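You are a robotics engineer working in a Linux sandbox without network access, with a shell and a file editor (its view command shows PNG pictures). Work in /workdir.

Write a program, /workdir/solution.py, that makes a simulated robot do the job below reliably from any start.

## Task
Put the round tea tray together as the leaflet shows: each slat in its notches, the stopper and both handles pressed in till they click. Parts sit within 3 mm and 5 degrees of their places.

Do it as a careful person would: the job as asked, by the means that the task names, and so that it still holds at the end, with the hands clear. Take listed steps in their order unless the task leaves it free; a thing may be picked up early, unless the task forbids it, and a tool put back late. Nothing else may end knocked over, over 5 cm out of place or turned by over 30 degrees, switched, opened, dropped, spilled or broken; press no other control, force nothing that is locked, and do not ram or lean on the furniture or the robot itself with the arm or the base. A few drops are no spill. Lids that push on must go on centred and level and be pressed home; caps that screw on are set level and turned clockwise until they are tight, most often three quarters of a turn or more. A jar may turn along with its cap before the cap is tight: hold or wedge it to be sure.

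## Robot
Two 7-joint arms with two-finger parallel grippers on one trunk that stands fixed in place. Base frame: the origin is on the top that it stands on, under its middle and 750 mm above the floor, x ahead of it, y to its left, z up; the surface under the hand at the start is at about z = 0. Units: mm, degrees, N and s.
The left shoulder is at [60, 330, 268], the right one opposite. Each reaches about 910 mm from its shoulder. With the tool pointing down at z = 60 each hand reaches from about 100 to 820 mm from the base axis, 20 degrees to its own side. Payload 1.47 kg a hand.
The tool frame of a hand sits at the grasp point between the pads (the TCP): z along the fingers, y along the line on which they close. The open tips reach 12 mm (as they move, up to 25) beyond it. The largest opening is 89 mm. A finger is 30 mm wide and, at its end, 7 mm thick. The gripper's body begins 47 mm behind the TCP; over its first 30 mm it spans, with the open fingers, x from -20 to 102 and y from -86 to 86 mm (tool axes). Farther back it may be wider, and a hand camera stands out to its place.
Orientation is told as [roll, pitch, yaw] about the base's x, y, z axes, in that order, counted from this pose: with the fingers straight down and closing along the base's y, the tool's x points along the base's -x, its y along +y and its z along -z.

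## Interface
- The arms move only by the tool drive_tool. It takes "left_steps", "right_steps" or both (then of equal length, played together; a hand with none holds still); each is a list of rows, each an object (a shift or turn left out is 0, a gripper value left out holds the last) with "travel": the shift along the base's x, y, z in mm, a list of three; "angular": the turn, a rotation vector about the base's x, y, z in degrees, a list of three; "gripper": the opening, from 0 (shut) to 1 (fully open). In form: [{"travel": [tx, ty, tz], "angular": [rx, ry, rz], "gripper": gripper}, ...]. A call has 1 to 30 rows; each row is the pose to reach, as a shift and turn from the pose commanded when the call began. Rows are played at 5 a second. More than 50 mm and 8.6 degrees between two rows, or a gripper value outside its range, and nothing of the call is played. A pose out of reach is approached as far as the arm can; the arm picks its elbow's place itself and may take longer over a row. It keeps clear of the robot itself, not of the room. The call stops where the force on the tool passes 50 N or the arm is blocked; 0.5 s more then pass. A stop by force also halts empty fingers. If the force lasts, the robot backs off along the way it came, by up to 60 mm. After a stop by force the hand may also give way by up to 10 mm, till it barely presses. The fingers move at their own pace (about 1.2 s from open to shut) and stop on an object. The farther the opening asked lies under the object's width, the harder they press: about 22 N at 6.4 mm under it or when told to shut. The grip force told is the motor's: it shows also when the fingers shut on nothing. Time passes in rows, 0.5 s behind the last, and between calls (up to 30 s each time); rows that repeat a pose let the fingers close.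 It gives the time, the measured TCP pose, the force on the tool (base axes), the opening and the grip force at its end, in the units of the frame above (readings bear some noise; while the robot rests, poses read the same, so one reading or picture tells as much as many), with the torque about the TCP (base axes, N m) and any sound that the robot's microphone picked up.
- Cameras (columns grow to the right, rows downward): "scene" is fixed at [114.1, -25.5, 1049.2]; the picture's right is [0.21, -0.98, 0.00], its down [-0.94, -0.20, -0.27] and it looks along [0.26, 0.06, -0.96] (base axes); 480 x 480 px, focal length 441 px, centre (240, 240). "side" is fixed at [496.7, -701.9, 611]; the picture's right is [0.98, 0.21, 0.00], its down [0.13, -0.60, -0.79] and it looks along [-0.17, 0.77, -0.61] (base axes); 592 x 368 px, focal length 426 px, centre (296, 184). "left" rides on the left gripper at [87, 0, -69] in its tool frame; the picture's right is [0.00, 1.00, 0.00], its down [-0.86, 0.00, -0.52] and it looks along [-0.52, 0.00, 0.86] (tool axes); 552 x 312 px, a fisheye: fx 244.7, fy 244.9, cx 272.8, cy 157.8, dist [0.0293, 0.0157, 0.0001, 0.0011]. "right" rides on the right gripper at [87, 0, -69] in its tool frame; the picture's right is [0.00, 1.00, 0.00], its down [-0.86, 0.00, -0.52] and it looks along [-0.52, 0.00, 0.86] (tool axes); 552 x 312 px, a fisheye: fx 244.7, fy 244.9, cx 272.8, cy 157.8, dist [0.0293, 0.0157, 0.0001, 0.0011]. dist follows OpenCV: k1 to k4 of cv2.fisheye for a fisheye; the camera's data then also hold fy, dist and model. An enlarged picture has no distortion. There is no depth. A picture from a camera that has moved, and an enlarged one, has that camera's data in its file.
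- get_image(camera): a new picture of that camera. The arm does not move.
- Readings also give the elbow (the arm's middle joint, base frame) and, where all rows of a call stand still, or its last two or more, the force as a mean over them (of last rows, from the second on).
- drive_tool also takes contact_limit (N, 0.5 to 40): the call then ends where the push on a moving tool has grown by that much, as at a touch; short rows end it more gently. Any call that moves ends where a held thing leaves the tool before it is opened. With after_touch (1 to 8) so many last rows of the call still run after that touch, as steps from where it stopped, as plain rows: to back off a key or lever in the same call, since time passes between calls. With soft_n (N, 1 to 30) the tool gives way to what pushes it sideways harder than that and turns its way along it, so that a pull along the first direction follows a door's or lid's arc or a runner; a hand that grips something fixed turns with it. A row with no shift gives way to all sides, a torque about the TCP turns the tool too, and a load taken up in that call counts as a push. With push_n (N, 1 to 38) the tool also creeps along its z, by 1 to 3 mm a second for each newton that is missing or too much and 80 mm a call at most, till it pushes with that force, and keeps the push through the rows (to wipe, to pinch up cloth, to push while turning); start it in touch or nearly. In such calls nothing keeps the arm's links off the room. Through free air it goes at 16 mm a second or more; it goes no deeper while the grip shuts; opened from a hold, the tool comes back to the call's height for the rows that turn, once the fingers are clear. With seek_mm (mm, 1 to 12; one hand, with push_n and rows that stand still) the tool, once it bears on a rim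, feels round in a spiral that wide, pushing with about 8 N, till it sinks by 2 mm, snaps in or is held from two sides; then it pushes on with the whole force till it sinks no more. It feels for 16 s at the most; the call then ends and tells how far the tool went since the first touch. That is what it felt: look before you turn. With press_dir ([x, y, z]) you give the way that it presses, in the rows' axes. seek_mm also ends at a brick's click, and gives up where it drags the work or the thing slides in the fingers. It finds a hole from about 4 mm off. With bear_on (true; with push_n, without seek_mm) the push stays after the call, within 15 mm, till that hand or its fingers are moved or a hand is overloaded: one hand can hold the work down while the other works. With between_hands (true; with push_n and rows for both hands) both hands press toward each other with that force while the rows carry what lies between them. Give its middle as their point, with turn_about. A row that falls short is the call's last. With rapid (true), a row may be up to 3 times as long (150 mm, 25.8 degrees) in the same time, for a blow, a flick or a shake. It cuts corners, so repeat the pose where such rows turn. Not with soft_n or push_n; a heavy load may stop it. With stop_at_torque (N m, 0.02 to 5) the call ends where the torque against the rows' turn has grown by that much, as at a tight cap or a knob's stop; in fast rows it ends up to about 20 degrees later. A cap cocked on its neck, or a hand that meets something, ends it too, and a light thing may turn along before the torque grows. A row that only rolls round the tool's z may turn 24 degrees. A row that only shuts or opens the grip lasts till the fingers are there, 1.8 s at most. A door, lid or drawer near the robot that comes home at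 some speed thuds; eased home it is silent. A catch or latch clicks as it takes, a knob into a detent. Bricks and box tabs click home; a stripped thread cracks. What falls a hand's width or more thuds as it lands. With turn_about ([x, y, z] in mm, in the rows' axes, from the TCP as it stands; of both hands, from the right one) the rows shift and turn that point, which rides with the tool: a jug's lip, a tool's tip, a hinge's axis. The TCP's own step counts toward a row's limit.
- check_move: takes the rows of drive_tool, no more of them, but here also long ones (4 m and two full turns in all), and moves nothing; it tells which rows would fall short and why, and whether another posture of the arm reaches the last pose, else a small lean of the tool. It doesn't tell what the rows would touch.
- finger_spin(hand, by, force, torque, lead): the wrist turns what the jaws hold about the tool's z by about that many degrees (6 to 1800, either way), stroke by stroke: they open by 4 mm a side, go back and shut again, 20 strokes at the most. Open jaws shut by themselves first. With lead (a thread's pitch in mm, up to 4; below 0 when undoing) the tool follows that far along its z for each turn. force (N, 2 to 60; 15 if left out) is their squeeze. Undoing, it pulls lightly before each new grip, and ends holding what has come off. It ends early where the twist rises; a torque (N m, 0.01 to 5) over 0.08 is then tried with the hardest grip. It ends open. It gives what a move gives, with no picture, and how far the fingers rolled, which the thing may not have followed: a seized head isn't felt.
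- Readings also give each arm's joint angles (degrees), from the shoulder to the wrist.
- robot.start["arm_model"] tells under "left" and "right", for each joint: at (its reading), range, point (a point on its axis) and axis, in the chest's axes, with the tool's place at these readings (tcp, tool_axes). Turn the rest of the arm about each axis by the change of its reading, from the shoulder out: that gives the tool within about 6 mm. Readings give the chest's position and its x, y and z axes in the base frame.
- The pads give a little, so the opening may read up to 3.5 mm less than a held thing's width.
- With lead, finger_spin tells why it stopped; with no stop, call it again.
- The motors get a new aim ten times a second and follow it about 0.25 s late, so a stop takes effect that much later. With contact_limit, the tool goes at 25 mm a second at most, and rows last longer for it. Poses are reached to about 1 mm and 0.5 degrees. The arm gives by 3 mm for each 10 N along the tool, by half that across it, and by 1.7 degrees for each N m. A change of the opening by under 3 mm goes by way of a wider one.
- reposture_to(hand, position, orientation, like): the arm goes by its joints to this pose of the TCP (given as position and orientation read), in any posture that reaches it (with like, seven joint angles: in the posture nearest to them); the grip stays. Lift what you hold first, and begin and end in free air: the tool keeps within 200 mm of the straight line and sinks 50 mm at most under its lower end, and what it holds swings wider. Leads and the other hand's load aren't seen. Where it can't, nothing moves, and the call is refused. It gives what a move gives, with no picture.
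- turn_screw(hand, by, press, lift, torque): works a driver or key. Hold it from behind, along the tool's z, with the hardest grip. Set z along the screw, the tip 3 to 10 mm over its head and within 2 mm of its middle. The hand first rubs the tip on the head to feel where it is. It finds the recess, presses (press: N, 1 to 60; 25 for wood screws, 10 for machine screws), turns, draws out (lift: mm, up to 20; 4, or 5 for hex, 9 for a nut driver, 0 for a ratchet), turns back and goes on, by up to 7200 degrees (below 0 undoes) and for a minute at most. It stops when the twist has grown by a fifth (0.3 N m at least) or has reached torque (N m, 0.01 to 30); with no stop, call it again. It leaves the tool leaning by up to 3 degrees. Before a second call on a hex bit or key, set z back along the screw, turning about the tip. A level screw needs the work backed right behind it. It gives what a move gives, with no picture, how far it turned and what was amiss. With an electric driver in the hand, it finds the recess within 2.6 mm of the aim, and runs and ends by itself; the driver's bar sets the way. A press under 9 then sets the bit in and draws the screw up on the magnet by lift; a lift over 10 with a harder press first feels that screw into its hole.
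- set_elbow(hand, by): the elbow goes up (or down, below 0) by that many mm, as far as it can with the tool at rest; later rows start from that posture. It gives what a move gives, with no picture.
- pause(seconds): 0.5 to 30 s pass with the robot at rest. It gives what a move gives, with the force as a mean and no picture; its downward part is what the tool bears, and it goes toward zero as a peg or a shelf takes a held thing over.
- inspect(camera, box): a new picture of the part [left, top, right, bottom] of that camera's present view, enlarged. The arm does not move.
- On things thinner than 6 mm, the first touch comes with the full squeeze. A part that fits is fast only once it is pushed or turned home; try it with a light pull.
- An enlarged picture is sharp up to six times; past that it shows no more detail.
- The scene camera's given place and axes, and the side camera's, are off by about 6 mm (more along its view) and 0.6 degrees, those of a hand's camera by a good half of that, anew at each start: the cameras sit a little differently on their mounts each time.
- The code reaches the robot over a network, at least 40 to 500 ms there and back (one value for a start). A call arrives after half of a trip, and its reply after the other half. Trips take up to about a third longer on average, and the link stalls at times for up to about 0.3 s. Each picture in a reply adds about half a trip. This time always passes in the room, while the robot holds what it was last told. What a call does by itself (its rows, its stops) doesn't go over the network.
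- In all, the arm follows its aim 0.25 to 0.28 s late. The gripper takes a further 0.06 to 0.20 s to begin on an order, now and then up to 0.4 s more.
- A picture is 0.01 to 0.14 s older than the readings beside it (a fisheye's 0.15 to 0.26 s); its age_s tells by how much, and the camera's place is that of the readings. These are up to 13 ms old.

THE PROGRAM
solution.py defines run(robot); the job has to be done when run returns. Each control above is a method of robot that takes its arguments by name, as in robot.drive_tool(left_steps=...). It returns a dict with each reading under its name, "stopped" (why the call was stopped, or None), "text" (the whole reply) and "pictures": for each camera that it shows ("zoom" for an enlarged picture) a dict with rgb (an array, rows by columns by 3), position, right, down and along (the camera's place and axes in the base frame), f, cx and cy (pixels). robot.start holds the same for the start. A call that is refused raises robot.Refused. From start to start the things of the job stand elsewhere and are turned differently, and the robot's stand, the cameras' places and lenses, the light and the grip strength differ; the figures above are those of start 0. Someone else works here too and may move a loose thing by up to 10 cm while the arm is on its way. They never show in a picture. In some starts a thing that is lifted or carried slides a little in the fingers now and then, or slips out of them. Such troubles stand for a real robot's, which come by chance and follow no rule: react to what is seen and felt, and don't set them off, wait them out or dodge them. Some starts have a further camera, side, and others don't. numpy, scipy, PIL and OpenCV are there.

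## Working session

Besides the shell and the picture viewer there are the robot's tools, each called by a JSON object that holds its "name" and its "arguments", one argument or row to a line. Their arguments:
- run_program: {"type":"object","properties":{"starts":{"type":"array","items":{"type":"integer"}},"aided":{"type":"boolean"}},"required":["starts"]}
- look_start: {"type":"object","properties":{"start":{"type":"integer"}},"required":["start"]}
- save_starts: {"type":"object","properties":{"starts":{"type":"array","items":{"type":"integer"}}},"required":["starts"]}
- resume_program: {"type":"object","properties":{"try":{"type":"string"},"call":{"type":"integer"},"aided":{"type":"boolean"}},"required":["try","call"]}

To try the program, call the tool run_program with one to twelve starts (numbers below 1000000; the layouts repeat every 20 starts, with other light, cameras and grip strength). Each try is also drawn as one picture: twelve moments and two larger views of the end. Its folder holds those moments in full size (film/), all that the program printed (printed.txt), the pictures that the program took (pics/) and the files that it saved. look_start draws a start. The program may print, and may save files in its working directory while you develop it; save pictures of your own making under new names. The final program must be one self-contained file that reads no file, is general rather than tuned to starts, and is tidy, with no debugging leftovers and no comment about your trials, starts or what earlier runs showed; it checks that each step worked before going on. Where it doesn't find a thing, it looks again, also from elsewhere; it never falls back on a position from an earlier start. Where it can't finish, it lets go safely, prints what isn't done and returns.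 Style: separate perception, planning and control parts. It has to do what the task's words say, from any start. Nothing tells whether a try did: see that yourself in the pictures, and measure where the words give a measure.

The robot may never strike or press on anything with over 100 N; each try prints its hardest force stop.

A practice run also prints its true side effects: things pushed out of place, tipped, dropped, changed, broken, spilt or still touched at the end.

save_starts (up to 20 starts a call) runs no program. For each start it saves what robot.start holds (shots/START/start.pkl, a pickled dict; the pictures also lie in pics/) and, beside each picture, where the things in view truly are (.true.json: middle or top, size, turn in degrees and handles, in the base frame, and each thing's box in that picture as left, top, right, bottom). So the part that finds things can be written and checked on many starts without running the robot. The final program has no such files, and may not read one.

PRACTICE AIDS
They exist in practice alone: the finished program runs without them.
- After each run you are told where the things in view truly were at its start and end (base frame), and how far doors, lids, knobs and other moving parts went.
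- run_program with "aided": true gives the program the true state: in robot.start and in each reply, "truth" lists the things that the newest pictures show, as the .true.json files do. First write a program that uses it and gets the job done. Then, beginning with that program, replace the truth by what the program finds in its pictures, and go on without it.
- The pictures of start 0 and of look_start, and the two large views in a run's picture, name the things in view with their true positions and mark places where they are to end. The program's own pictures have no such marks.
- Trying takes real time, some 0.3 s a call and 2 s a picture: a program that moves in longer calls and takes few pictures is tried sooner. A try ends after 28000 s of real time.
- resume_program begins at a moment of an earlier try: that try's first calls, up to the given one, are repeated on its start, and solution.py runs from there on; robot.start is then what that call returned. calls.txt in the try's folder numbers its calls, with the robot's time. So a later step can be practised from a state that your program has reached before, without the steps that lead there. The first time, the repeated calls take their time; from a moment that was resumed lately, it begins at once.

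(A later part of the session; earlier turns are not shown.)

```bash
cd /workdir; cat src/30_perception.py
```

```text
# ======================================================================
# Perception: pictures, tall things, the tub and the parts
# ======================================================================

class View:
    """An enlarged picture of a hand camera, with the grippers that may cover things in it."""

    def __init__(self, picture, T, hand, shields):
        self.mounted, self.hand, self.shields = T, hand, shields
        self.f, self.centre = picture["f"], np.array([picture["cx"], picture["cy"]]) - 0.5
        self.log = np.log(cv2.GaussianBlur(picture["rgb"].astype(np.float32), (0, 0), 0.7) + 6)
        self.size = np.array(self.log.shape[1::-1])

    @property
    def T(self):
        return nudged(self.mounted, self.hand.camera_error)

    def project(self, points, T=None):
        """Pixels of the points, and the mm that a pixel spans there."""
        seen = apply(inv(self.T if T is None else T), points)
        scale = np.maximum(seen[..., 2], 1) / self.f
        return self.centre + seen[..., :2] / scale[..., None], scale

    def rays(self, pixels):
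        return np.concatenate([(pixels - self.centre) / self.f, np.ones_like(pixels[..., :1])], -1) @ self.T[:3, :3].T

    def sample(self, pixels, image=None):
        pixels = pixels.astype(np.float32)
        return cv2.remap(self.log if image is None else image, pixels[..., 0], pixels[..., 1], cv2.INTER_LINEAR,
                         borderMode=cv2.BORDER_REPLICATE)

    def open_mask(self):
        """The pixels that no gripper covers."""
        mask = np.ones(self.size[::-1], np.uint8)
        for shield in self.shields:
            for corners in shield.corners():
                cut = np.linspace(corners[:, None], corners[None], 9).reshape(-1, 3)
                pixels, scale = self.project(cut)
                pixels = pixels[scale * self.f > 20]
                if len(pixels) > 2:
                    cv2.fillConvexPoly(mask, cv2.convexHull(pixels.astype(np.int32)), 0)
        mask[[0, -1]] = mask[:, [0, -1]] = 0
        return cv2.erode(mask, np.ones((15, 15), np.uint8))

    def shows(self, points, pixels):
        shown = ((pixels > 4) & (pixels < self.size - 5)).all(1)
        for shield in self.shields:
            shown &= ~shield.hides(points, self.T[:3, 3], 0.3)
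        return shown


class Plan:
    """A level grid over the table, on which pictures are laid."""

    def __init__(self, views, height, cell=2.0):
        feet = np.array([view.T[:2, 3] for view in views])
        self.corner, self.cell = np.maximum(feet.min(0) - 380, (60, -700)), cell
        counts = (np.minimum(feet.max(0) + 300, (720, 700)) - self.corner) / cell
        self.points = self.place(np.moveaxis(np.indices(counts.astype(int)), 0, -1), height)
        self.layers = []
        for view in views:
            pixels = view.project(self.points)[0]
            self.layers.append((view.sample(pixels), view.sample(pixels, view.open_mask()) > 0))

    def place(self, cells, height):
        cells = np.asarray(cells, float)
        return np.concatenate([self.corner + self.cell * cells, np.full_like(cells[..., :1], height)], -1)

    def cells(self, points):
        return (points[..., :2] - self.corner) / self.cell

    def fuse(self, measure):
        """Mean of a measure over the pictures, where the better lit ones count more."""
        total, weight = 0.0, 1e-6
        for log, seen in self.layers:
            if seen.any():
                light = log @ LIGHT
                share = seen * np.exp(2 * cv2.blur(light - np.median(light[seen]), (9, 9)))
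                total, weight = total + share * measure(log, seen), weight + share
        return (total / weight).astype(np.float32)


def clutter_map(views):
    """A function that tells how much detail the table shows at some points; bare table has least."""
    def detail(log, _):
        return np.abs(cv2.GaussianBlur(log, (0, 0), 0.8) - cv2.GaussianBlur(log, (0, 0), 3)).max(2)

    plan = Plan(views, 0, cell=2.5)
    amount = plan.fuse(detail)
    amount = cv2.blur(np.where(amount > 0, amount, amount.max() / 4), (17, 17))
    return lambda points: ndimage.map_coordinates(amount, plan.cells(points).T, order=0, cval=1).mean()


def grey_things(views):
    """Points over what is greyer than the wooden table: the low boards, and the cloth, which is lighter and higher.
    Glare looks grey too, but not from all sides."""
    plan, warmths, lights = Plan(views, 8), [], []
    for log, seen in plan.layers:
        for values, weights in ((warmths, tint(1, 1)), (lights, LIGHT)):
            value = cv2.blur(log @ weights, (3, 3))
            values.append(np.where(seen, value - np.median(value[seen]), -9))
    lightest = np.max(lights, 0)
    warmth = np.where(np.array(lights) > lightest - 0.5, warmths, -9).max(0)
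    grey = ndimage.binary_opening((warmth < -0.15) & (lightest > -9), iterations=2)
    labels, heights = ndimage.label(ndimage.binary_closing(grey, iterations=2))[0], np.zeros(grey.shape)
    for label in np.flatnonzero(np.bincount(labels.ravel()) > 400)[1:]:
        region = labels == label
        table = np.percentile(lightest[ndimage.binary_dilation(region, iterations=20) & ~region], 65)
        heights[region] = CLOTH_HEIGHT if np.median(lightest[region]) > table + 0.14 else BOARD_HEIGHT
    return np.column_stack([plan.points[heights > 0, :2], heights[heights > 0]])


def tall_points(views, floor=48.0):
    """Points on things taller than the parts, by a plane sweep through nearby pictures."""
    def texture(view):
        small = cv2.resize(view.log, None, fx=0.5, fy=0.5, interpolation=cv2.INTER_AREA)
        detail = small - cv2.GaussianBlur(small, (0, 0), 2.5)
        return np.dstack([detail @ LIGHT, view.open_mask()[::2, ::2]])

    main, eye = views[0], views[0].T[:3, 3]
    (own, seen), others = np.moveaxis(texture(main), 2, 0), [(view, texture(view)) for view in views[1:]]
    rays = main.rays(2 * np.moveaxis(np.indices(own.shape)[::-1], 0, -1) + 0.5)
    heights = eye[2] - 1 / np.linspace(1 / (eye[2] + 150), 1 / (eye[2] - 310), 90)
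    frame = np.array([(0, 0), (0, 99), (99, 99), (99, 0)])
    energy, costs = cv2.blur(own * own, (7, 7)), []
    for height in heights:
        corners = rays[frame[:, 1], frame[:, 0]]
        corners = eye + corners * (height - eye[2]) / corners[:, 2:]
        worst = 0
        for view, image in others:
            warp = cv2.getPerspectiveTransform(np.float32(view.project(corners)[0] - 0.5) / 2, np.float32(frame))
            theirs, covered = np.moveaxis(cv2.warpPerspective(image, warp, own.shape[::-1]), 2, 0)
            cost = cv2.blur((own - theirs) ** 2, (7, 7)) / (energy + cv2.blur(theirs * theirs, (7, 7)) + 1e-4)
            worst = np.maximum(worst, np.where(covered > 0.99, cost, -1 if height < floor and height > -10 else 1))
        costs.append(worst)
    costs = np.array(costs, np.float32)
    best, least = costs.argmin(0), costs.min(0)
    rival = np.where(np.abs(np.arange(len(heights))[:, None, None] - best) > 3, costs, 1).min(0)
    low = costs[heights < floor - 12].min(0)
    sure = (seen > 0) & (energy > 3e-4) & (least < 0.2) & (least < 0.7 * rival) & (least < 0.5 * low)
    sure &= (heights[best] > floor) & (best < len(heights) - 1)
    points = eye + rays[sure] * ((heights[best[sure]] - eye[2]) / rays[sure][:, 2])[:, None]
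    return points[cKDTree(points).query_ball_point(points, 12, return_length=True) >= 25] if sure.any() else points


def solid_points(points, least=120):
    """The points without the small specks among them."""
    if not len(points):
        return points
    cells = ((points[:, :2] - points[:, :2].min(0)) // 8).astype(int)
    filled = np.zeros(cells.max(0) + 1, bool)
    filled[tuple(cells.T)] = True
    labels = ndimage.label(filled, np.ones((3, 3)))[0][tuple(cells.T)]
    return points[np.bincount(labels)[labels] >= least]


@dataclass(eq=False)
class Fit:
    T: np.ndarray
    shape: Shape = None
    support: float = 0.0        # share of the model's edges that the pictures bear out
    length: float = 0.0         # mm of edge seen in a picture, on average
    mount: np.ndarray = None
    measured: bool = False      # from close by

    @property
    def cloud(self):
        return apply(self.T, self.shape.skin)

    def on_table(self):
        """The pose, raised if it reaches below the table."""
        return shifted(self.T, max(-self.cloud[:, 2].min(), 0) * Z)

    def box(self, margin=0.0):
        size = self.shape.size / 2 + margin
        return Boxes(np.column_stack([-size, size]), self.T)


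OUTLINE_MOVES = np.float32(list(itertools.product(*[np.linspace(-0.85, 0.85, 13)] * 2, *[np.linspace(-0.4, 0.4, 5)] * 2)))


def common_move(steps, pixels, normals):
    """Index along each normal under the shift, swell and turn of the whole outline that meets most edges."""
    count = steps.shape[1] // 2
    spokes = pixels - pixels.mean(0)
    spokes /= np.linalg.norm(spokes, axis=1).max()
    effects = np.column_stack([normals, (spokes * normals).sum(1), (spokes[:, ::-1] * (1, -1) * normals).sum(1)])
    some = slice(None, None, len(steps) // 110 + 1)
    table = np.pad(np.minimum(steps[some], 0.2), ((0, 0), (2 * count,) * 2)).astype(np.float32)
    index = np.float32(count * effects[some]) @ OUTLINE_MOVES.T
    index += np.float32(3 * count + 0.5 + table.shape[1] * np.arange(len(table)))[:, None]
    gain = table.take(index.astype(np.int32)).mean(0) * (1 - 0.08 * (OUTLINE_MOVES ** 2).sum(1))
    return count * (1 + effects @ OUTLINE_MOVES[gain.argmax()])


def find_steps(view, pixels, normals, weights, reach, together):
    """Offset in pixels and strength of the best edge along each normal.

    With LIGHT any step in brightness counts, else a fall of the tint outward."""
    stride = max(reach / 10, 0.7)
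    count, width = int(np.ceil(reach / stride)), 2 if weights is LIGHT else 3
    offsets = stride * np.arange(-count - width - 1, count + width + 2)
    lines = pixels[:, None] + offsets[:, None] * normals[:, None]
    aside = 1.5 * normals[:, None, ::-1] * (1, -1)
    profile = sum(view.sample(lines + k * aside) for k in (-1, 0, 1)) @ weights / 3
    if weights is not LIGHT:
        behind = np.median(profile[:, -count // 2 - width:], axis=1, keepdims=True)
        profile = 0.3 * np.tanh(np.maximum(profile - behind, -0.05) / 0.3)
    steps = ndimage.correlate1d(profile, np.r_[np.ones(width), 0, -np.ones(width)] / width)[:, width:-width]
    steps = np.abs(steps) if weights is LIGHT else steps
    inner, index = steps[:, 1:-1], np.arange(2 * count + 1)
    if together:
        near = np.exp(-((index - common_move(inner, pixels, normals)[:, None]) / 2) ** 2)
    else:
        near = 1 - 0.4 * (index / count - 1) ** 2
    peaks = (inner >= steps[:, :-2]) & (inner >= steps[:, 2:])
    best, rows = (inner * peaks * near).argmax(1), np.arange(len(steps))
    before, peak, after = (steps[rows, best + k] for k in range(3))
    between = np.clip((before - after) / np.minimum(2 * (before - 2 * peak + after), -1e-6), -0.5, 0.5)
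    return stride * (best - count + between), np.maximum(peak, 0) * peaks[rows, best]


def fit_edges(edges, T, views, weights, reaches, freedom, axes=None, calibrate=False):
    """Moves a model from pose T until its edges lie on those in the pictures.

    edges(T, view, camera) gives the edge points, their pixels, outward normals and spacing.
    reaches are the search distances of the rounds, and freedom is how far the model may shift
    and turn along axes. With calibrate, the error of the camera's mount is fitted as well."""
    axes = np.eye(3) if axes is None else axes
    mount = (4, 4, 4, 0.5, 0.5, 0.5)
    spread = np.r_[freedom, 0.3, np.full(3 * len(views), 0.3), mount if calibrate else []]
    state, fit = np.zeros(len(spread)), Fit(T)
    contrast = 0.08 if weights is LIGHT else 0.12
    for reach in reaches:
        blocks = []
        for index, view in enumerate(views):
            jitter = slice(7 + 3 * index, 10 + 3 * index)
            camera = shifted(nudged(view.T, state[-6:]) if calibrate else view.T, state[jitter])
            points, pixels, normals, spacing = edges(T, view, camera)
            if len(points) < 8:
                continue
            scale = view.project(points, camera)[1]
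            offsets, strength = find_steps(view, pixels, normals, weights, max(reach / scale.mean(), 2.5), reach > 6)
            slope = -((pixels - view.centre) * normals).sum(1) / view.f
            across = np.column_stack([normals, slope]) @ camera[:3, :3].T
            J = np.zeros((len(points), len(state)))
            J[:, :6] = np.hstack([across @ axes, np.radians(np.cross(points - T[:3, 3], across)) @ axes])
            J[:, 6], J[:, jitter] = scale * (weights is not LIGHT), -across
            if calibrate:
                lever = np.radians(np.cross(points - camera[:3, 3], across))
                J[:, -6:] = -np.hstack([across @ camera[:3, :3], lever @ camera[:3, :3]])
            blocks.append((J, offsets * scale - J[:, 6] * state[6], np.minimum(strength / contrast, 1),
                           np.maximum(0.8 * scale, 0.3), np.broadcast_to(spacing, len(points))))
        if not blocks:
            return Fit(T)
        J, miss, trust, blur, spacing = map(np.concatenate, zip(*blocks))
        step = np.zeros(len(state))
        for loose in (0.8, 0.4, 0.2, 0.12):
            width = np.maximum(loose * reach, blur)
            weight = trust ** 2 * spacing / spacing.mean() / (1 + ((miss - J @ step) / width) ** 2) ** 2 / (3 * blur ** 2)
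            step = np.linalg.solve((J.T * weight) @ J + np.diag(spread ** -2), J.T @ (weight * miss) - state / spread ** 2)
        state += step
        T = pose(T[:3, 3] + axes @ step[:3], rot(axes @ step[3:6]) @ T[:3, :3])
        borne = trust * np.exp(-0.5 * ((miss - J @ step) / blur) ** 2)
        fit = Fit(T, None, np.average(borne, weights=spacing), spacing.sum() / len(views), mount=state[-6:])
    return fit


@lru_cache(maxsize=1)
def tub_lines():
    """The tub's sharp edges as points with their directions."""
    ear = TUB_HEIGHT - 0.35
    circles = [(88.1, TUB_HEIGHT - 0.15, 70, (0, 0)), (86.1, TUB_FLOOR, 70, (0, 0)), (5.0, TUB_FLOOR - 1.5, 16, (0, 0))]
    circles += [(3.4, ear, 14, (a * HOLE_X, b * HOLE_Y)) for a in (1, -1) for b in (1, -1)]
    lines = [(ring(*circle), np.cross(Z, ring(1, 0, circle[2]))) for circle in circles]
    sides = ((-30, 115.1), (30, 115.1), 24), ((31.9, 96), (31.9, 113), 12), ((-31.9, 96), (-31.9, 113), 12)
    for s, (a, b, count) in itertools.product((1, -1), sides):
        a, b = np.r_[s * np.array(a), ear], np.r_[s * np.array(b), ear]
        lines.append((np.linspace(a, b, count), np.tile(unit(b - a), (count, 1))))
    return tuple(map(np.vstack, zip(*lines)))


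def tub_edges(T, view, camera, covers=()):
    points, along = tub_lines()
    eye = apply(inv(T), camera[:3, 3])
    at_rim = points + (eye - points) * ((TUB_HEIGHT - points[:, 2]) / (eye[2] - points[:, 2]))[:, None]
    sunk = points[:, 2] <= TUB_FLOOR
    rim = ~sunk & (np.hypot(points[:, 0], points[:, 1]) < 90)
    shown = ~(sunk & (np.hypot(at_rim[:, 0], at_rim[:, 1]) > 85.5))
    shown &= ~(rim & (((eye - points) * unit(points * (1, 1, 0))).sum(1) > -17))
    points, along = apply(T, points), along @ T[:3, :3].T
    pixels = view.project(points, camera)[0]
    shown &= view.shows(points, pixels)
    for cover in covers:
        shown &= ~cover.hides(points, camera[:3, 3], 1.5)
    normals = unit(view.project(points + 0.1 * along, camera)[0] - pixels)[:, ::-1] * (1, -1)
    return points[shown], pixels[shown], normals[shown], 3.0


def measure_tub(T, views, covers=(), rough=False, turn=10.0, calibrate=False):
    """The tub's pose from a guess at it, which may be rough, and off by about turn degrees."""
    reaches = ((14, 10, 7, 4, 3) if rough else ()) + (2.5, 2, 1.5, 1, 1)
    freedom = (20, 20, 0.2, 0.03, 0.03, turn)
    return fit_edges(partial(tub_edges, covers=covers), T, views, LIGHT, reaches, freedom, calibrate=calibrate)


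def spot_tub(views):
    """The tub's rough pose, from its green rim and ears, or None."""
    def green(log, seen):
        lit = seen & (log @ LIGHT > np.median((log @ LIGHT)[seen]) - 0.3)
        red, yellow = (v - np.median(v[lit]) for v in (log @ tint(red=1), log @ tint(yellow=1)))
        return (red < -0.06) & (yellow > -0.13)

    plan = Plan(views, TUB_HEIGHT - 4)
    mask = plan.fuse(green)
    x, y = np.indices((121, 121)) * plan.cell - 60 * plan.cell
    radius = np.hypot(x, y)
    rim, around = (radius > 84) & (radius < TUB_RADIUS), (radius > 97) & (radius < 112)
    match = cv2.filter2D(mask, -1, np.float32(rim / rim.sum() - around / around.sum()), borderType=cv2.BORDER_CONSTANT)
    if match.max() < 0.33:
        return None
    centre = plan.place(np.unravel_index(match.argmax(), match.shape), 0)
    ear = np.array([(x, s * y, 0) for x in range(-30, 31, 4) for y in (100, 104, 108, 112) for s in (1, -1)])
    options = [pose(centre, rot(angle * Z)) for angle in range(-90, 90)]
    return max(options, key=lambda T: ndimage.map_coordinates(mask, plan.cells(apply(T, ear)).T, order=1).sum())


def silhouette(T, view, camera, shape, covers=()):
    """Points along the outline of a part, as a camera sees it."""
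    corners = apply(T, shape.corners)
    flat, scale = view.project(corners, camera)
    flat = np.clip(flat, -3000, 3000).astype(np.float32)
    firsts = np.cumsum([0] + [len(piece) for piece in shape.pieces])
    hulls = [a + cv2.convexHull(flat[a:b], returnPoints=False)[:, 0] for a, b in zip(firsts, firsts[1:])]
    a, b = np.concatenate(hulls), np.concatenate([np.roll(hull, -1) for hull in hulls])
    lengths = np.linalg.norm(flat[b] - flat[a], axis=1) * (scale[a] + scale[b]) / 2
    ends = np.cumsum(lengths)
    spacing = max(2 * scale.mean(), shape.size.max() / 120, 0.6)
    along = np.arange(spacing / 2, ends[-1], spacing)
    edge = np.searchsorted(ends, along)
    a, b = a[edge], b[edge]
    points = corners[b] + ((ends[edge] - along) / lengths[edge])[:, None] * (corners[a] - corners[b])
    pixels = view.project(points, camera)[0]
    normals = unit(flat[b] - flat[a])[:, ::-1] * (1, -1)
    shown = view.shows(points, pixels)
    if len(hulls) > 1:
        body = np.zeros(view.size[::-1], np.uint8)
        for hull in hulls:
            cv2.fillConvexPoly(body, np.rint(flat[hull] * 8).astype(np.int32), 255, shift=3)
        shown &= view.sample((pixels + 2.2 * normals)[None], body)[0] < 100
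    for cover in covers:
        shown[shown] = ~cover.hides(points[shown], camera[:3, 3], 0.3)
    at_end = np.abs((points[shown] - T[:3, 3]) @ T[:3, 0]) > max(shape.size[0] / 2 - 9, 30)
    return points[shown], pixels[shown], normals[shown], spacing * (1 + 4 * at_end)


def fit_part(shape, T, views, reaches, rise=20.0, freedom=None, axes=None, covers=()):
    """Fits a part's outline. Unless a freedom is given, it may slide over the table, move up or down
    by about rise, and turn as far as its form lets that be seen."""
    if freedom is None:
        freedom = (20, 20, rise, *{"slat": (1.5, 10, 15), "bearer": (8, 8, 10)}.get(shape.kind, (20, 20, 20)))
        axes = rot(heading(T[:, 0]) * Z)
    fit = fit_edges(partial(silhouette, shape=shape, covers=covers), T, views, shape.tint, reaches, freedom, axes)
    fit.shape = shape
    return fit


def colour_agrees(fit, views, slack=0.0):
    """Whether a fitted part has the colour of its kind: red, dark wood, or yellowish."""
    points, shades = apply(fit.T, fit.shape.outline), []
    for view in views:
        pixels = view.project(points)[0]
        pixels = pixels[view.shows(points, pixels)]
        if len(pixels) > 5:
            colour = np.median(view.sample(pixels[None])[0], 0) - np.median(view.log[::8, ::8], (0, 1)) / 2
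            shades += [colour @ tint(1, -0.6)] * len(pixels)
    low, high = fit.shape.shade
    return bool(shades) and low - slack < np.median(shades) < high + slack


def best_views(views, point, count):
    """The pictures that show a point best, from different sides."""
    chosen = []
    around = point + np.vstack([ring(50, 0, 6), ring(12, 0, 6)])
    shown = {view: view.shows(around, view.project(around)[0]).mean() for view in views}
    for view in sorted(views, key=lambda view: np.linalg.norm(view.T[:3, 3] - point) / (shown[view] + 1e-3)):
        if shown[view] > 0.4 and all(np.linalg.norm(view.T[:3, 3] - other.T[:3, 3]) > 45 for other in chosen):
            chosen.append(view)
    return chosen[:count]


def best_fit(shape, guesses, views, reaches, keep=3, solids=(), **options):
    """The best fit from several guesses, of which the poor ones are dropped early. It must not reach into solids."""
    def attempt(T, rounds):
        fit = fit_part(shape, T, views, rounds, **options)
        fit.support *= all(np.mean(solid.distance(apply(fit.T, shape.outline)) < -1.5) < 0.1 for solid in solids)
        return fit

    early = sorted((attempt(T, reaches[:2]) for T in guesses), key=lambda fit: -fit.support)
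    return max((attempt(fit.T, reaches[2:]) for fit in early[:keep]), key=lambda fit: fit.support)


def measure_part(rough, views, covers, shapes, solids=()):
    """A loose part's pose from close pictures, or None. Each way in which it may lie is tried, and for a long part
    each long one among the shapes, laid from either end and slid lengthwise. The first shape has the doubt."""
    fits = []
    for shape in filter(rough.shape.resembles, dict.fromkeys(shapes)):
        excess = (shape.size[0] - rough.shape.size[0]) / 2
        guesses = [rough.T] * (shape is rough.shape)
        for x in 4 * np.unique(np.rint(np.array([excess, -excess, 0, 16, -16]) * shape.long / 4)):
            guesses += shape.lying_at(apply(rough.T, x * X), heading(rough.T[:, 0]))
        keep = 5 if shape is rough.shape else 2
        fit = best_fit(shape, guesses, views, (9, 5, 3, 2, 2, 2), keep, solids, rise=8, covers=covers)
        if fit.support > 0.45 and colour_agrees(fit, views, 0.07 * (fit.support > 0.65)):
            fits.append(fit)
    fit = max(fits, key=lambda fit: fit.support + 0.05 * (fit.shape is rough.shape is shapes[0]), default=None)
    if fit:
        fit.measured, fit.T = True, fit.on_table()
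        if fit.shape is STOPPER:
            fit.T = pose(fit.T[:3, 3], frame_from(x=Z + 0.2 * X, z=fit.T[:3, 2]))
    return fit


def measure_held(shape, guess, tool, width, views):
    """The pose of a part that may have slid between the pads of a tool, mainly in their own plane."""
    rock, centre = 6 if width > 40 else 1.2, pose(tip_reach(width) * Z)
    slides = [pose((x, 0, z), rot(turn * Y)) for x, z, turn in
              ((0, 0, 0), (9, 0, 0), (-9, 0, 0), (0, 6, 0), (0, 0, 12), (0, 0, -12))]
    guesses = [tool @ centre @ slide @ inv(tool @ centre) @ guess for slide in slides]
    freedom = (6, 0.4, 4, 0.4 if shape.long else rock, 8, rock)
    return best_fit(shape, guesses, views, (7, 5, 3, 2, 1.5, 1, 1), freedom=freedom, axes=tool[:3, :3])


def check_held(shape, guess, tool, view):
    """The pose of a part in a tool from the tool's own camera, which cannot tell its depth or its pitch."""
    return fit_part(shape, guess, [view], (4, 3, 2, 1.5, 1), freedom=(3, 0.4, 0.02, 0.1, 0.02, 1), axes=tool[:3, :3])


def measure_fitted(shape, T, views, covers):
    """The pose of a part at or near its place T."""
    freedom = (20, 20, 8, 0.02 if shape.long else 10, 10, 15)
    return best_fit(shape, [T, shifted(T, 5 * Z)], views, (4, 3, 2, 1.5, 1.5), freedom=freedom, axes=T[:3, :3], covers=covers)


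def likely_poses(shape, plan, mark, level):
    """Yields guesses at a part's pose for each peak of the match between its top view and a map of its tint."""
    size = int(shape.size.max() / 2 / plan.cell) + 7
    poses = [spin(turn * Z) for turn in range(0, 180, 4)] if shape.long else shape.lying_at((0, 0, 0), 0)
    around = np.moveaxis(np.indices((2 * size + 1,) * 2), 0, -1) * plan.cell - size * plan.cell
    matches = []
    for T in poses:
        body = np.ones(around.shape[:2], np.uint8)
        body[tuple(np.rint(apply(T, shape.skin[::3])[:, :2] / plan.cell).astype(int).T + size)] = 0
        off = cv2.distanceTransform(body, cv2.DIST_L2, 3) * plan.cell
        body, halo = off < 1, (off > 5) & (off < 11)
        kernel = np.float32(body / body.sum() - 0.6 * halo / halo.sum())
        matches.append(cv2.filter2D(mark, -1, kernel, borderType=cv2.BORDER_CONSTANT))
    matches = np.array(matches)
    match = matches.max(0)
    while match.max() > 0.1:
        peak = np.unravel_index(match.argmax(), match.shape)
        position, order = plan.place(peak, level), np.argsort(-matches[:, peak[0], peak[1]])
        best = shifted(poses[order[0]], position)
        yield shape.lying_at(position, heading(best[:, 0])) if shape.long else [shifted(poses[k], position) for k in order[:8]]
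        local = np.abs(apply(inv(best), plan.points)[..., :2])
        match[(local < (shape.size[0] / 2, 12)).all(2) if shape.long else np.linalg.norm(plan.points - position, axis=2) < 20] = 0


def overlap(fit, other):
    """Share of one part that lies where the other does, seen from above."""
    distances = cKDTree(apply(other.T, other.shape.outline)[:, :2]).query(apply(fit.T, fit.shape.outline)[:, :2])[0]
    return np.mean(distances < 4)


def share_out(fits, wanted):
    """Picks among rival fits, at most one to a place, those that best make up the wanted shapes."""
    places = []
    for fit in sorted(fits, key=lambda fit: -fit.support):
        place = next((place for place in places if max(overlap(fit, place[0]), overlap(place[0], fit)) > 0.4), None)
        place.append(fit) if place else places.append([fit])
    table = [[next((fit for fit in place if fit.shape is shape), None) for shape in wanted] for place in places]
    worth = np.reshape([fit.support if fit else 0 for row in table for fit in row], (len(places), len(wanted)))
    return [table[row][column] for row, column in zip(*linear_sum_assignment(-worth)) if table[row][column]]


def spot_parts(views, wanted, sought, solids=(), level=16.0):
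    """Rough fits of the wanted parts at about some level; sought tells for points whether a part may lie there."""
    plan = Plan(views, level + 1, cell=2.5)
    disc = cv2.getStructuringElement(cv2.MORPH_ELLIPSE, (17, 17))

    def narrow(shape, log, seen):
        value = cv2.GaussianBlur(log @ shape.tint, (0, 0), 0.6)
        ground = cv2.dilate(cv2.erode(np.where(seen, value, 9), disc), disc)
        return np.tanh(np.maximum(value - ground - 0.04, 0) / (0.6 if shape is STOPPER else 0.2))

    free, found = sought(plan.points), []
    for group in ([BEARER, *SLATS[:3]], [SLATS[3]], [STOPPER], [HANDLE]):
        fits = []
        for shape in filter(wanted.count, group):
            mark = plan.fuse(partial(narrow, shape)) * free
            for count, guesses in enumerate(itertools.islice(likely_poses(shape, plan, mark, level), 14)):
                near, sure = best_views(views, guesses[0][:3, 3], 3), [fit for fit in fits if fit.support > 0.6]
                if count > 1 and len(group) == 1 and len(share_out(sure, [shape] * 2)) >= wanted.count(shape):
                    break
                if colour_agrees(Fit(guesses[0], shape), near) or not shape.long:
                    fit = best_fit(shape, guesses, near, (12, 7, 4, 3, 2.5), 2, solids, rise=2.5)
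                    if fit.support > 0.4 and -20 < fit.T[2, 3] - level < 29 and colour_agrees(fit, near):
                        fits.append(fit)
        for fit in share_out([fit for fit in fits if all(overlap(fit, other) < 0.4 for other in found)],
                             [shape for shape in wanted if shape in group]):
            found.append(fit)
            free &= cKDTree(fit.cloud[:, :2]).query(plan.points[..., :2], distance_upper_bound=9)[0] > 9
    return found
```

```bash
cd /workdir; cat src/45_bench.py
```

```text
LOW_THINGS = 56.0       # the parts, the tub and their holders all stay under this height
SPIRE_HEIGHT = 265.0    # tall things are given this height at least, as a thin top such as an open lid may go unseen
SPARE_OPENING, LEAST_SPARE = 9.0, 3.7
NUDGE, LONG_NUDGE = 18.0, 32.0      # how far a part is moved to make room for the fingers; a long one lengthwise
MISHAP_COST = 3.0
BASE_SIZES = (85, 62), (74, 190)        # radius and height of the foot and the column of an arm


class Bench:
    """What is known of the table: the tub, the parts and what stands around them."""

    def __init__(self, arms, postures):
        self.arms, self.places = arms, leaflet()
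        self.side = max(np.max([arm.balls(q)[0][:, 1] + arm.radii for arm, q in zip(arms, postures)]), 475)
        self.stands = [column(POST, POST_RADIUS, 900)] + [column(arm.shoulder[:2], *size) for arm in arms for size in BASE_SIZES]
        self.fixed = Terrain((-700, self.side)).at_least(280, 200).at_least(400, 550)
        self.tall, self.greys, self.margin = np.empty((0, 3)), np.empty((0, 3)), 0
        self.tub, self.loose, self.fitted = None, [], {}
        self.snaps = {place: None for place in self.places if place.clicks}     # last heard to close, or to pop open
        self.clutter = None
        self.mishaps = []                       # tool poses at which something went wrong
        self.bumps, self.nudged = [], []        # since the last grip: what the fingers came down on, the nudges given,
        self.cramped = False                    # and whether they found no room

    def take_in(self, tall, margin):
        """Replaces the cautious guess at the surroundings by the tall points that were seen."""
        known = [arm.shoulder for arm in self.arms] + [self.tub[:3, 3]]
        self.tall = solid_points(tall[cKDTree(np.array(known)[:, :2]).query(tall[:, :2])[0] > 122])
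        self.margin = margin
        self.bound()

    def bound(self):
        """Fences the table in at a wall that was seen, or else not far beyond the parts."""
        spread = np.vstack([fit.cloud for fit in self.loose]).max(0) if self.loose else np.array([520, 560])
        tall = self.tall[self.tall[:, 2] > LOW_THINGS]
        wall = tall[(tall[:, 1] > 460) & (tall[:, 0] < 520), 1]
        side = max(np.median(wall) - 12 if len(wall) else spread[1] + 55, self.side)
        spires = tall[(tall[:, 2] > 175) & (tall[:, 0] < 560) & (tall[:, 1] < 460)]
        spires[:, 2] = np.maximum(spires[:, 2] + 15, SPIRE_HEIGHT)
        self.fixed = Terrain((-700, side)).plus([tall], self.margin).filled(71).plus([spires], 25).plus(self.stands, 2)
        self.fixed = self.fixed.at_least(400, max(spread[0] + 110, 660))

    def may_hold_parts(self, points):
        """Whether points lie on the open table, near enough to the tub and off the known parts."""
        taken = self.fixed.plus([fit.cloud + 99 * Z for fit in self.fitted_parts() + self.loose], 3)
        near = np.linalg.norm(points[..., :2] - self.tub[:2, 3], axis=-1) < 560
        return near & (taken.clearance(points * (1, 1, 0) + (LOW_THINGS + 8) * Z) > 0)

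    def fitted_parts(self):
        return [Fit(self.tub @ T, place.shape) for place, T in self.fitted.items()]

    def solids(self):
        return [fit.box() for fit in self.fitted_parts()]

    def book(self, place, fit):
        """Counts a loose part as fitted."""
        self.loose.remove(fit)
        self.fitted[place] = inv(self.tub) @ fit.T

    def unbook(self, place, fit):
        """Counts a fitted part as loose again."""
        del self.fitted[place]
        self.loose.append(fit)

    def heed(self, closed, tool):
        """Puts the sound of a snap fit down to the place under the tool, or else to the nearest that can have made it."""
        def doubt(place):
            distance = np.linalg.norm((self.goal(place)[:3, 3] - tool)[:2])
            covered = place.shape is STOPPER and any(other.shape.kind == "slat" for other in self.fitted)
            return covered, distance > 40 and bool(self.snaps[place]) == closed, distance

        if self.tub is not None:
            self.snaps[min(self.snaps, key=doubt)] = closed

    def forget(self, shape):
        self.loose = [fit for fit in self.loose if fit.shape is not shape]

    def neighbour(self, fit):
        """The loose part that lies closest to one, if it may be in the fingers' way."""
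        gaps = {other: other.box().distance(fit.cloud).min() for other in self.loose if other is not fit}
        return min((other for other in gaps if gaps[other] < 16), key=gaps.get, default=None)

    def base_distance(self, spot):
        return min(np.linalg.norm(spot - arm.shoulder[:2]) for arm in self.arms)

    def on_tray(self, points):
        """Whether points lie in the tub, or over it or its ears."""
        x, y, z = np.moveaxis(np.abs(apply(inv(self.tub), points)), -1, 0)
        return (np.hypot(x, y) < TUB_RADIUS + 3) | ((x < 45) & (y < 128) & (z > TUB_HEIGHT))

    def screens(self, fit):
        """The tub as boxes, if a loose part lies beside it."""
        return [] if self.on_tray(fit.T[:3, 3]) else [tub_boxes().at(self.tub)]

    def covers(self, *without):
        """Boxes round the fitted and the long parts but some, for telling what they hide."""
        parts = [Fit(self.tub @ T, place.shape) for place, T in self.fitted.items() if place not in without]
        return [fit.box() for fit in parts + [fit for fit in self.loose if fit.shape.long] if fit not in without]

    def terrain(self, without=None, berth=2):
        """Everything on the table but one part, and but the board or cloth on which that lies."""
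        if self.tub is None:
            return self.fixed
        tray = [apply(self.tub, tub_skin())] + [apply(self.goal(place), place.shape.skin) for place in self.fitted]
        handles = [fit.cloud for fit in self.fitted_parts() if fit.shape is HANDLE]
        others = [fit.cloud for fit in self.loose if fit is not without]
        if without is None or without.cloud[:, 2].min() < 4:
            others.append(self.greys)
        return self.fixed.plus(tray + self.bumps, 0).plus(others, berth).plus(handles, 8)

    def airspace(self):
        return self.terrain().at_least(LOW_THINGS)

    def goal(self, place):
        """The pose for a part. The bearers have play along their slots, and the slats follow their notches."""
        if place.shape.kind != "slat":
            return self.tub @ place.T
        sides = np.array([BEARER_Y, -BEARER_Y])
        slats = [T[0, 3] - other.T[0, 3] + (sides - T[1, 3]) * T[0, 0] / T[1, 0]
                 for other, T in self.fitted.items() if other.shape.kind == "slat"]
        left, right = np.mean(slats, 0) if slats else [T[0, 3] for other, T in self.fitted.items() if other.shape is BEARER]
        skew = np.clip(np.degrees((right - left) / (2 * BEARER_Y)), -3, 3)
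        return self.tub @ shifted(place.T, (left + right) / 2 * X) @ spin(skew * Z)

    def stray_slat(self):
        """The fitted slat that lies farthest from its place, and the way there. Sideways they all move as one."""
        ways = {place: (place.T - T)[:3, 3] for place, T in self.fitted.items() if place.shape.kind == "slat"}
        place = max(ways, key=lambda place: abs(ways[place][1]))
        sideways = np.median([way[0] for way in ways.values()])
        return Fit(self.tub @ self.fitted[place], place.shape), self.tub[:3, :3] @ (sideways, ways[place][1], 0)

    def rank(self, fit):
        """Lower for the loose part that is better taken first; one that lies on the tray must go first."""
        failures = sum(np.linalg.norm(T[:2, 3] - fit.T[:2, 3]) < 25 for T in self.mishaps)
        return 0.3 * (failures // 3) - fit.support - 10 * self.on_tray(fit.T[:3, 3])

    def hemmed_in(self, fit):
        """Whether the fingers have come down more than once on something beside a part."""
        return sum(fit.box().distance(bump).min() < 25 for bump in self.bumps) > 1

    def doubt_obstacles(self, fit):
        """Forgets the low things that were thought to lie beside a part, and the grips that have failed."""
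        self.greys = self.greys[fit.box().distance(self.greys) > 40]
        self.bumps, self.mishaps = [], []

    def wariness(self, T):
        """A cost for tool poses near which something went wrong."""
        return MISHAP_COST * sum(distance < 12 and angle < 20 for distance, angle in (gap(T, other) for other in self.mishaps))


def viewpoint(target, distance, yaw, pitch):
    """The tool pose from which the hand camera looks at a target."""
    R = tool_rotation(yaw, pitch)
    return pose(target - R @ (distance * CAMERA_MOUNT[:3, :3] @ unit((0, -0.07, 1)) + CAMERA_MOUNT[:3, 3]), R)


CLOSE_VIEWS = sorted(itertools.product(range(-140, 141, 20), (0, 20, 40, 55, -15, -30), (1, 1.25, 1.5, 1.9)),
                     key=lambda view: (view[0] / 70) ** 2 + ((view[1] - 10) / 35) ** 2 + 6 * view[2])
ROUND_VIEWS = [(-110, 5, 1), (-55, 50, 1), (0, 0, 1), (55, 50, 1), (110, 5, 1), (55, -10, 1), (-55, -10, 1), (0, 35, 1)]


def awkwardness(arm, T):
    """From 0 to 1, how far the wrist has to roll from the middle of its range."""
    return angle_between(T[:3, 0] * (1, 1, 0), (T[:3, 3] - arm.shoulder) * (1, 1, 0)) / 180


def backed(T, distance):
    """A tool pose drawn back along the fingers."""
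    return T @ pose(-distance * Z)


def hands_clear(taker, held_width, taken_width, margin=2.4):
    """Whether a second tool, at pose taker in the first one's frame, can come and take over without touching."""
    moments = [(held_width, taken_width + SPARE_OPENING, backed(taker, d)) for d in (0, 15, 40)]
    moments += [(held_width + SPARE_OPENING, taken_width, shifted(taker, d * Z)) for d in (0, 15, 40)]
    return all(gripper_boxes(first).distance(apply(T, gripper_skin(round(second)))).min() > margin
               for first, second, T in moments)


@lru_cache(maxsize=None)
def tilted(shape, grip, roll):
    """The tool in a part's frame when a grip is tilted across it, and how wide the part then is between the fingers."""
    if not roll:
        return grip.T, grip.width
    tip = tip_reach(grip.width)
    T = swung(grip.T, apply(grip.T, (tip - 2) * Z), roll * grip.T[:3, 0])
    x, y, z = apply(inv(T), shape.skin).T
    between = np.r_[y[(np.abs(x) < HALF_FINGER) & (z < tip)], 0]
    return T @ pose((between.min() + between.max()) / 2 * Y), max(np.ptp(between), grip.width)


@dataclass
class Reach:
    """A tool pose, the pose in free air from which the tool goes there straight, and the posture at that."""
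    T: np.ndarray
    hover: np.ndarray
    q: np.ndarray
    grip: Grip = None
    opening: float = None


class Planner:
    """Chooses grips, and the poses for picking, passing and fitting a part."""

    def __init__(self, bench, without=None):
        self.bench, self.ground, self.air = bench, bench.terrain(without), bench.airspace()
        self.fits_in = lru_cache(None)(lambda arm, place, grip: bool(self.fitting(arm, place, inv(grip.T), grip.width)))

    def aims(self, place, held, width):
        """The tool poses that put a part, held at pose held, in its place and leave room for the fingers."""
        close = Space(None, self.ground, width + 2)
        poses = (self.bench.goal(place) @ S @ inv(held) for S in place.shape.symmetries)
        return [T for T in poses if T[2, 2] < -0.68 and close.hand_room(T) > -1.5]

    def fitting(self, arm, place, held, width):
        """How an arm fits a part that it holds, or None."""
        space = Space(arm, self.air, width, apply(held, place.shape.outline))
        for T in sorted(self.aims(place, held, width), key=lambda T: awkwardness(arm, T) + self.bench.wariness(T)):
            hover = shifted(T, max(LOW_THINGS + 8 - apply(T, space.skin)[:, 2].min(), 20) * Z)
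            q = space.posture(hover, 4, then=[T])
            if q is not None:
                return Reach(T, hover, q)
        return None

    def passings(self, giver, taker, place, held, width):
        """Yields the reaches of two arms for passing a part into a grip in which it can be fitted."""
        load = apply(held, place.shape.outline)
        space = Space(giver, self.air, width, load)
        usable = (grip for grip in place.shape.grips if grip.fits and hands_clear(held @ grip.T, width, grip.width)
                  and self.fits_in(taker, place, grip))
        for grip in itertools.islice(usable, 6):
            for T in self._meetings(giver, taker, held, held @ grip.T):
                q = space.posture(T, 15, then=[backed(T, 75)])
                if q is None:
                    continue
                theirs, other = T @ held @ grip.T, giver.obstacle(q, load)
                near = Space(taker, self.air, grip.width + SPARE_OPENING, other=other, hands_meet=True)
                far = Space(taker, self.air, grip.width + SPARE_OPENING, other=other)
                taken = near.posture(backed(theirs, 85), 10, then=[theirs])
                if taken is not None and near.hand_room(theirs) > 15 and far.clearances(taken).min() > 0:
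                    yield Reach(T, T, q), Reach(theirs, backed(theirs, 85), taken, grip, grip.width + SPARE_OPENING)
                    break

    def _meetings(self, giver, taker, held, theirs):
        """Poses for the giving tool in which both tools come from their own sides, the lower ones first."""
        across = unit(Z - theirs[:3, 2])
        down = unit(Z + theirs[:3, 2] + 0.01 * X) if theirs[2, 2] > -0.95 else X
        own = frame_from(x=across, y=down)
        toward = unit(taker.shoulder - giver.shoulder)
        options = []
        for x, z, tip, swing in itertools.product((290, 240), (130, 170, 220), (0, 30, -30, 60, -60, 90, 180), (0, 20, -20)):
            R = rot(swing * Z) @ rot(-tip * Y) @ frame_from(x=toward, y=-Z) @ own.T
            T = pose(np.array([x, self.bench.tub[1, 3] / 2, z]) - R @ held[:3, 3], R)
            options.append((z / 60 + abs(tip) / 40 + abs(swing) / 25 - x / 100 + self.bench.wariness(T), T))
        return [T for _, T in sorted(options, key=lambda option: option[0])[:40]]

    def pickings(self, arm, fit, serves, patience):
        """Yields the reaches for picking up a part in a grip that serves; gives up after some that do not."""
        support = [column(fit.T[:2, 3], 60, max(fit.cloud[:, 2].min() - 1.5, 0))]
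        roomy, tight = (ground.plus(support, 2) for ground in (self.ground, self.bench.terrain(fit, berth=0)))
        useless = []
        for T, grip, opening, squeezed in self._holds(arm, fit):
            if grip in useless or len(useless) > patience:
                continue
            space, close = Space(arm, self.air, opening), Space(arm, tight if squeezed else roomy, opening)
            hover = backed(T, max((LOW_THINGS + 8 - apply(T, space.skin)[:, 2].min()) / -T[2, 2], 45))
            clear = all(close.hand_room(blend(T, hover, share)) > -1 for share in (0, 0.2, 0.4, 0.7))
            q = space.posture(hover, 4, then=[T, *self.lifting(T, fit)]) if clear else None
            if q is not None and serves(grip):
                yield Reach(T, hover, q, grip, opening)
            elif q is not None:
                useless.append(grip)

    def _holds(self, arm, fit):
        """Tool poses from above with their grips and openings, and whether the fingers are to squeeze in
        close by other parts; the best first. Some are tilted across the part."""
        options = []
        for grip, roll in itertools.product(fit.shape.grips, (0, 10, -10, 18, -18)):
            if roll and (fit.shape is STOPPER or grip.width > 20):
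                continue
            T, width = tilted(fit.shape, grip, roll)
            T = fit.T @ T
            if T[2, 2] < -0.69 and self.bench.wariness(T) < 2 * MISHAP_COST:
                slant = (angle_between(T[:3, 2], -Z) / 25) ** 2 + abs(roll) / 2.5
                cost = grip.cost + slant + awkwardness(arm, T) + self.bench.wariness(T)
                options += [(cost + extra, T, grip, width + spare, spare == LEAST_SPARE)
                            for extra, spare in ((0, SPARE_OPENING), (4, LEAST_SPARE + 1), (10, LEAST_SPARE))]
        return [option[1:] for option in sorted(options, key=lambda option: option[0])]

    def picking(self, arms, fit, place, any_grip=True):
        """An arm and its reach for a part: in a grip in which it is fitted, or else passed to the
        other arm, or else in any grip, to lay it where it is easier to take."""
        def direct(arm, grip):
            return grip.fits and self.fits_in(arm, place, grip)

        def passed(arm, grip):
            return any(self.passings(arm, arms[arm is arms[0]], place, inv(grip.T), grip.width))

        demands = [(direct, 30), (passed, 10)] + [(lambda *_: True, 0)] * any_grip
        for (serves, patience), arm in itertools.product(demands, arms):
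            for reach in self.pickings(arm, fit, partial(serves, arm), patience):
                return arm, reach
        return None, None

    def lifting(self, T, fit):
        """The tool poses that lift a part; the last but one just clears its holder. Before that, a part under the
        tub's ear is drawn out, and a handle that stands aslant is set upright, as a pin may be cocked in a socket.
        From beside an arm's base the part leaves the way the tool came."""
        cloud, poses = apply(inv(self.bench.tub), fit.cloud), [T]
        under = cloud[(np.abs(cloud[:, 0]) < 35) & (np.abs(cloud[:, 1]) > 93) & (np.abs(cloud[:, 1]) < 118)]
        slant = angle_between(fit.T[:3, 2], Z)
        if len(under) and under[:, 2].max() < TUB_HEIGHT - 9:
            outward = np.sign(under[0, 1]) * (119 - np.abs(under[:, 1]).min()) * self.bench.tub[:3, 1]
            poses += [shifted(T, 4 * Z), shifted(T, 4 * Z + outward)]
        elif fit.shape is HANDLE and 4 < slant < 30:
            pin = max(apply(fit.T, [(s * HOLE_X, 0, -18) for s in (1, -1)]), key=lambda point: point[2])
            poses.append(swung(T, pin, slant * unit(np.cross(fit.T[:3, 2], Z))))
        clear, rise = shifted(poses[-1], 9 * Z), max(LOW_THINGS - fit.cloud[:, 2].min(), 16)
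        by_base = self.bench.base_distance(fit.T[:2, 3]) < 150
        return poses[1:] + [clear, backed(clear, rise / -T[2, 2]) if by_base else shifted(clear, rise * Z)]

    def touches(self, arm, fit, way=0 * Z, behind=False):
        """Yields the reaches that set the shut finger tips on a part, or else behind it, for going a way from there."""
        close, options = Space(arm, self.ground, 0), []
        leans = [0 * X] + [lean * axis for lean in (18, 34) for axis in ring(1, 0, 8)] * bool(way.any())
        for turn, lean in itertools.product(range(0, 360, 90), leans):
            R = rot(lean) @ tool_rotation(heading(fit.T[:, 0]) + turn)
            for cost, position in self._behind(fit, R, way) if behind else self._on_top(fit, R, way):
                T, crosswise = pose(position, R), turn % 180 > 0
                cost += awkwardness(arm, T) + self.bench.wariness(T) + np.linalg.norm(lean) / 9
                options.append((cost + (not behind and crosswise == way.any()), T))
        for _, T in sorted(options, key=lambda option: option[0]):
            end = shifted(T, way + 3 * behind * unit(way))
            if all(close.hand_room(blend(T, end, share)) > 0.5 for share in (0, 1, 0.5)):
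                hover = shifted(T, max(LOW_THINGS + 8 - apply(T, close.skin)[:, 2].min(), 20) * Z)
                q = Space(arm, self.air, 0).posture(hover, 4, then=[shifted(T, -5 * Z), end])
                if q is not None:
                    yield Reach(T, hover, q)

    @staticmethod
    def _on_top(fit, R, way):
        """Yields costs and places of the tool, turned by R, at which the shut tips stand on a part."""
        tips, cloud = gripper_skin(0) @ R.T, fit.cloud
        lowest = tips[tips[:, 2] < tips[:, 2].min() + 0.3].mean(0)
        spots = [x * X for x in (0, 25, -25, 35, -35, 60, -60) if abs(x) < fit.shape.size[0] / 2] if fit.shape.long \
            else [(fit.shape.size[2] / 2 - 4) * Z]
        for spot in spots:
            top = apply(fit.T, spot)
            top[2] = cloud[np.linalg.norm(cloud[:, :2] - top[:2], axis=1) < 8, 2].max()
            for ahead in (0, 3, 6) if way.any() else (0,):
                yield ahead / 3 + abs(spot[0]) / 20, top + ahead * unit(way) - lowest

    @staticmethod
    def _behind(fit, R, way):
        """Yields costs and places of the tool, turned by R, at which the shut tips stand just behind a part."""
        axes = frame_from(x=way, z=Z)
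        tips, cloud = gripper_skin(0) @ R.T @ axes, fit.cloud @ axes
        low, high = cloud.min(0), cloud.max(0)
        height = low[2] + min(0.45 * (high[2] - low[2]), 9) - tips[:, 2].min()
        tips = tips[tips[:, 2] + height < high[2]]
        for aside in np.array([0, 0.3, -0.3]) * (high[1] - low[1]):
            line = (low[1] + high[1]) / 2 + aside
            back = cloud[np.abs(cloud[:, 1] - line) < np.ptp(tips[:, 1]) / 2, 0].min()
            yield abs(aside) / 20, axes @ (back - 3 - tips[:, 0].max(), line - tips[:, 1].mean(), height)

    def nudges(self, fit):
        """The ways in which a part is free to be moved, those toward open ground first, and whether it is to be
        pushed from behind or, which is less sure, dragged under the finger tips."""
        along, across = rot(heading(fit.T[:, 0]) * Z).T[:2]
        ways = NUDGE * ring(1, 0, 8)
        if fit.shape.long:
            ways = [s * way for s in (1, -1) for way in (NUDGE * across, LONG_NUDGE * along)]
        foot = apply(fit.T, fit.shape.outline) * (1, 1, 0) + (fit.cloud[:, 2].min() + 3) * Z
        around = (foot[::4, None] + np.vstack([ring(radius, 0, 8) for radius in (4, 12, 22, 40)])).reshape(-1, 3)

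        def blocked(points):
            return np.mean(self.ground.clearance(points) < 0)

        def cost(nudge):
            way, behind = nudge
            toward_bumps = sum(unit(bump.mean(0) - fit.T[:3, 3]) @ unit(way) for bump in self.bench.bumps)
            tried = sum(pushed == behind and angle_between(way, other) < 30 for other, pushed in self.bench.nudged)
            return 10 * blocked(around + way) + toward_bumps + 2 * tried - 0.7 * behind

        free = [way for way in ways if max(blocked(foot + way / 2), blocked(foot + way) - 0.1) < blocked(foot) + 0.1]
        return sorted(itertools.product(free, (True, False)), key=cost)

    def restings(self, arm, shape, held, width, level):
        """Yields the reaches for laying a held part down on bare table, well away from the arms' bases: level, or
        else with the fingers straight down. No more than two have the same heading."""
        axis = held[:3, 0] if abs(held[1, 2]) > 0.7 else held[:3, 2]
        lean, load = level * ((heading(axis[[2, 0]]) + 45) % 90 - 45), apply(held, shape.outline)
        close, space = Space(arm, self.ground, width + SPARE_OPENING + 6, load), Space(arm, self.air, width, load)
        options, cramped, offered = [], self.ground.plus([self.bench.greys], 25), Counter()
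        for x, y, yaw in itertools.product(range(-175, 176, 25), range(-300, 301, 30), range(0, 360, 45)):
            R, spot = tool_rotation(yaw) @ rot(-lean * Y), self.bench.tub[:2, 3] + (x, y)
            T = pose(np.r_[spot - (R @ held[:3, 3])[:2], -(space.skin @ R[2]).min()], R)
            if spot[0] > 175 and self.bench.base_distance(spot) > 235:
                laid = apply(T, load)
                crowding = 100 * self.bench.clutter(laid) + 5 * np.mean(cramped.clearance(laid * (1, 1, 0)) < 0)
                crowding += np.mean(np.maximum(185 - np.linalg.norm((laid - self.bench.tub[:3, 3])[:, :2], axis=1), 0)) / 20
                options.append((crowding + awkwardness(arm, T) / 2, yaw, T))
        for _, yaw, T in sorted(options, key=lambda option: option[0]):
            hover = shifted(T, (LOW_THINGS + 8) * Z)
            q = space.posture(hover, 4, then=[T]) if offered[yaw] < 2 and close.hand_room(T) > -3 else None
            if q is not None:
                offered[yaw] += 1
                yield Reach(T, hover, q)
```

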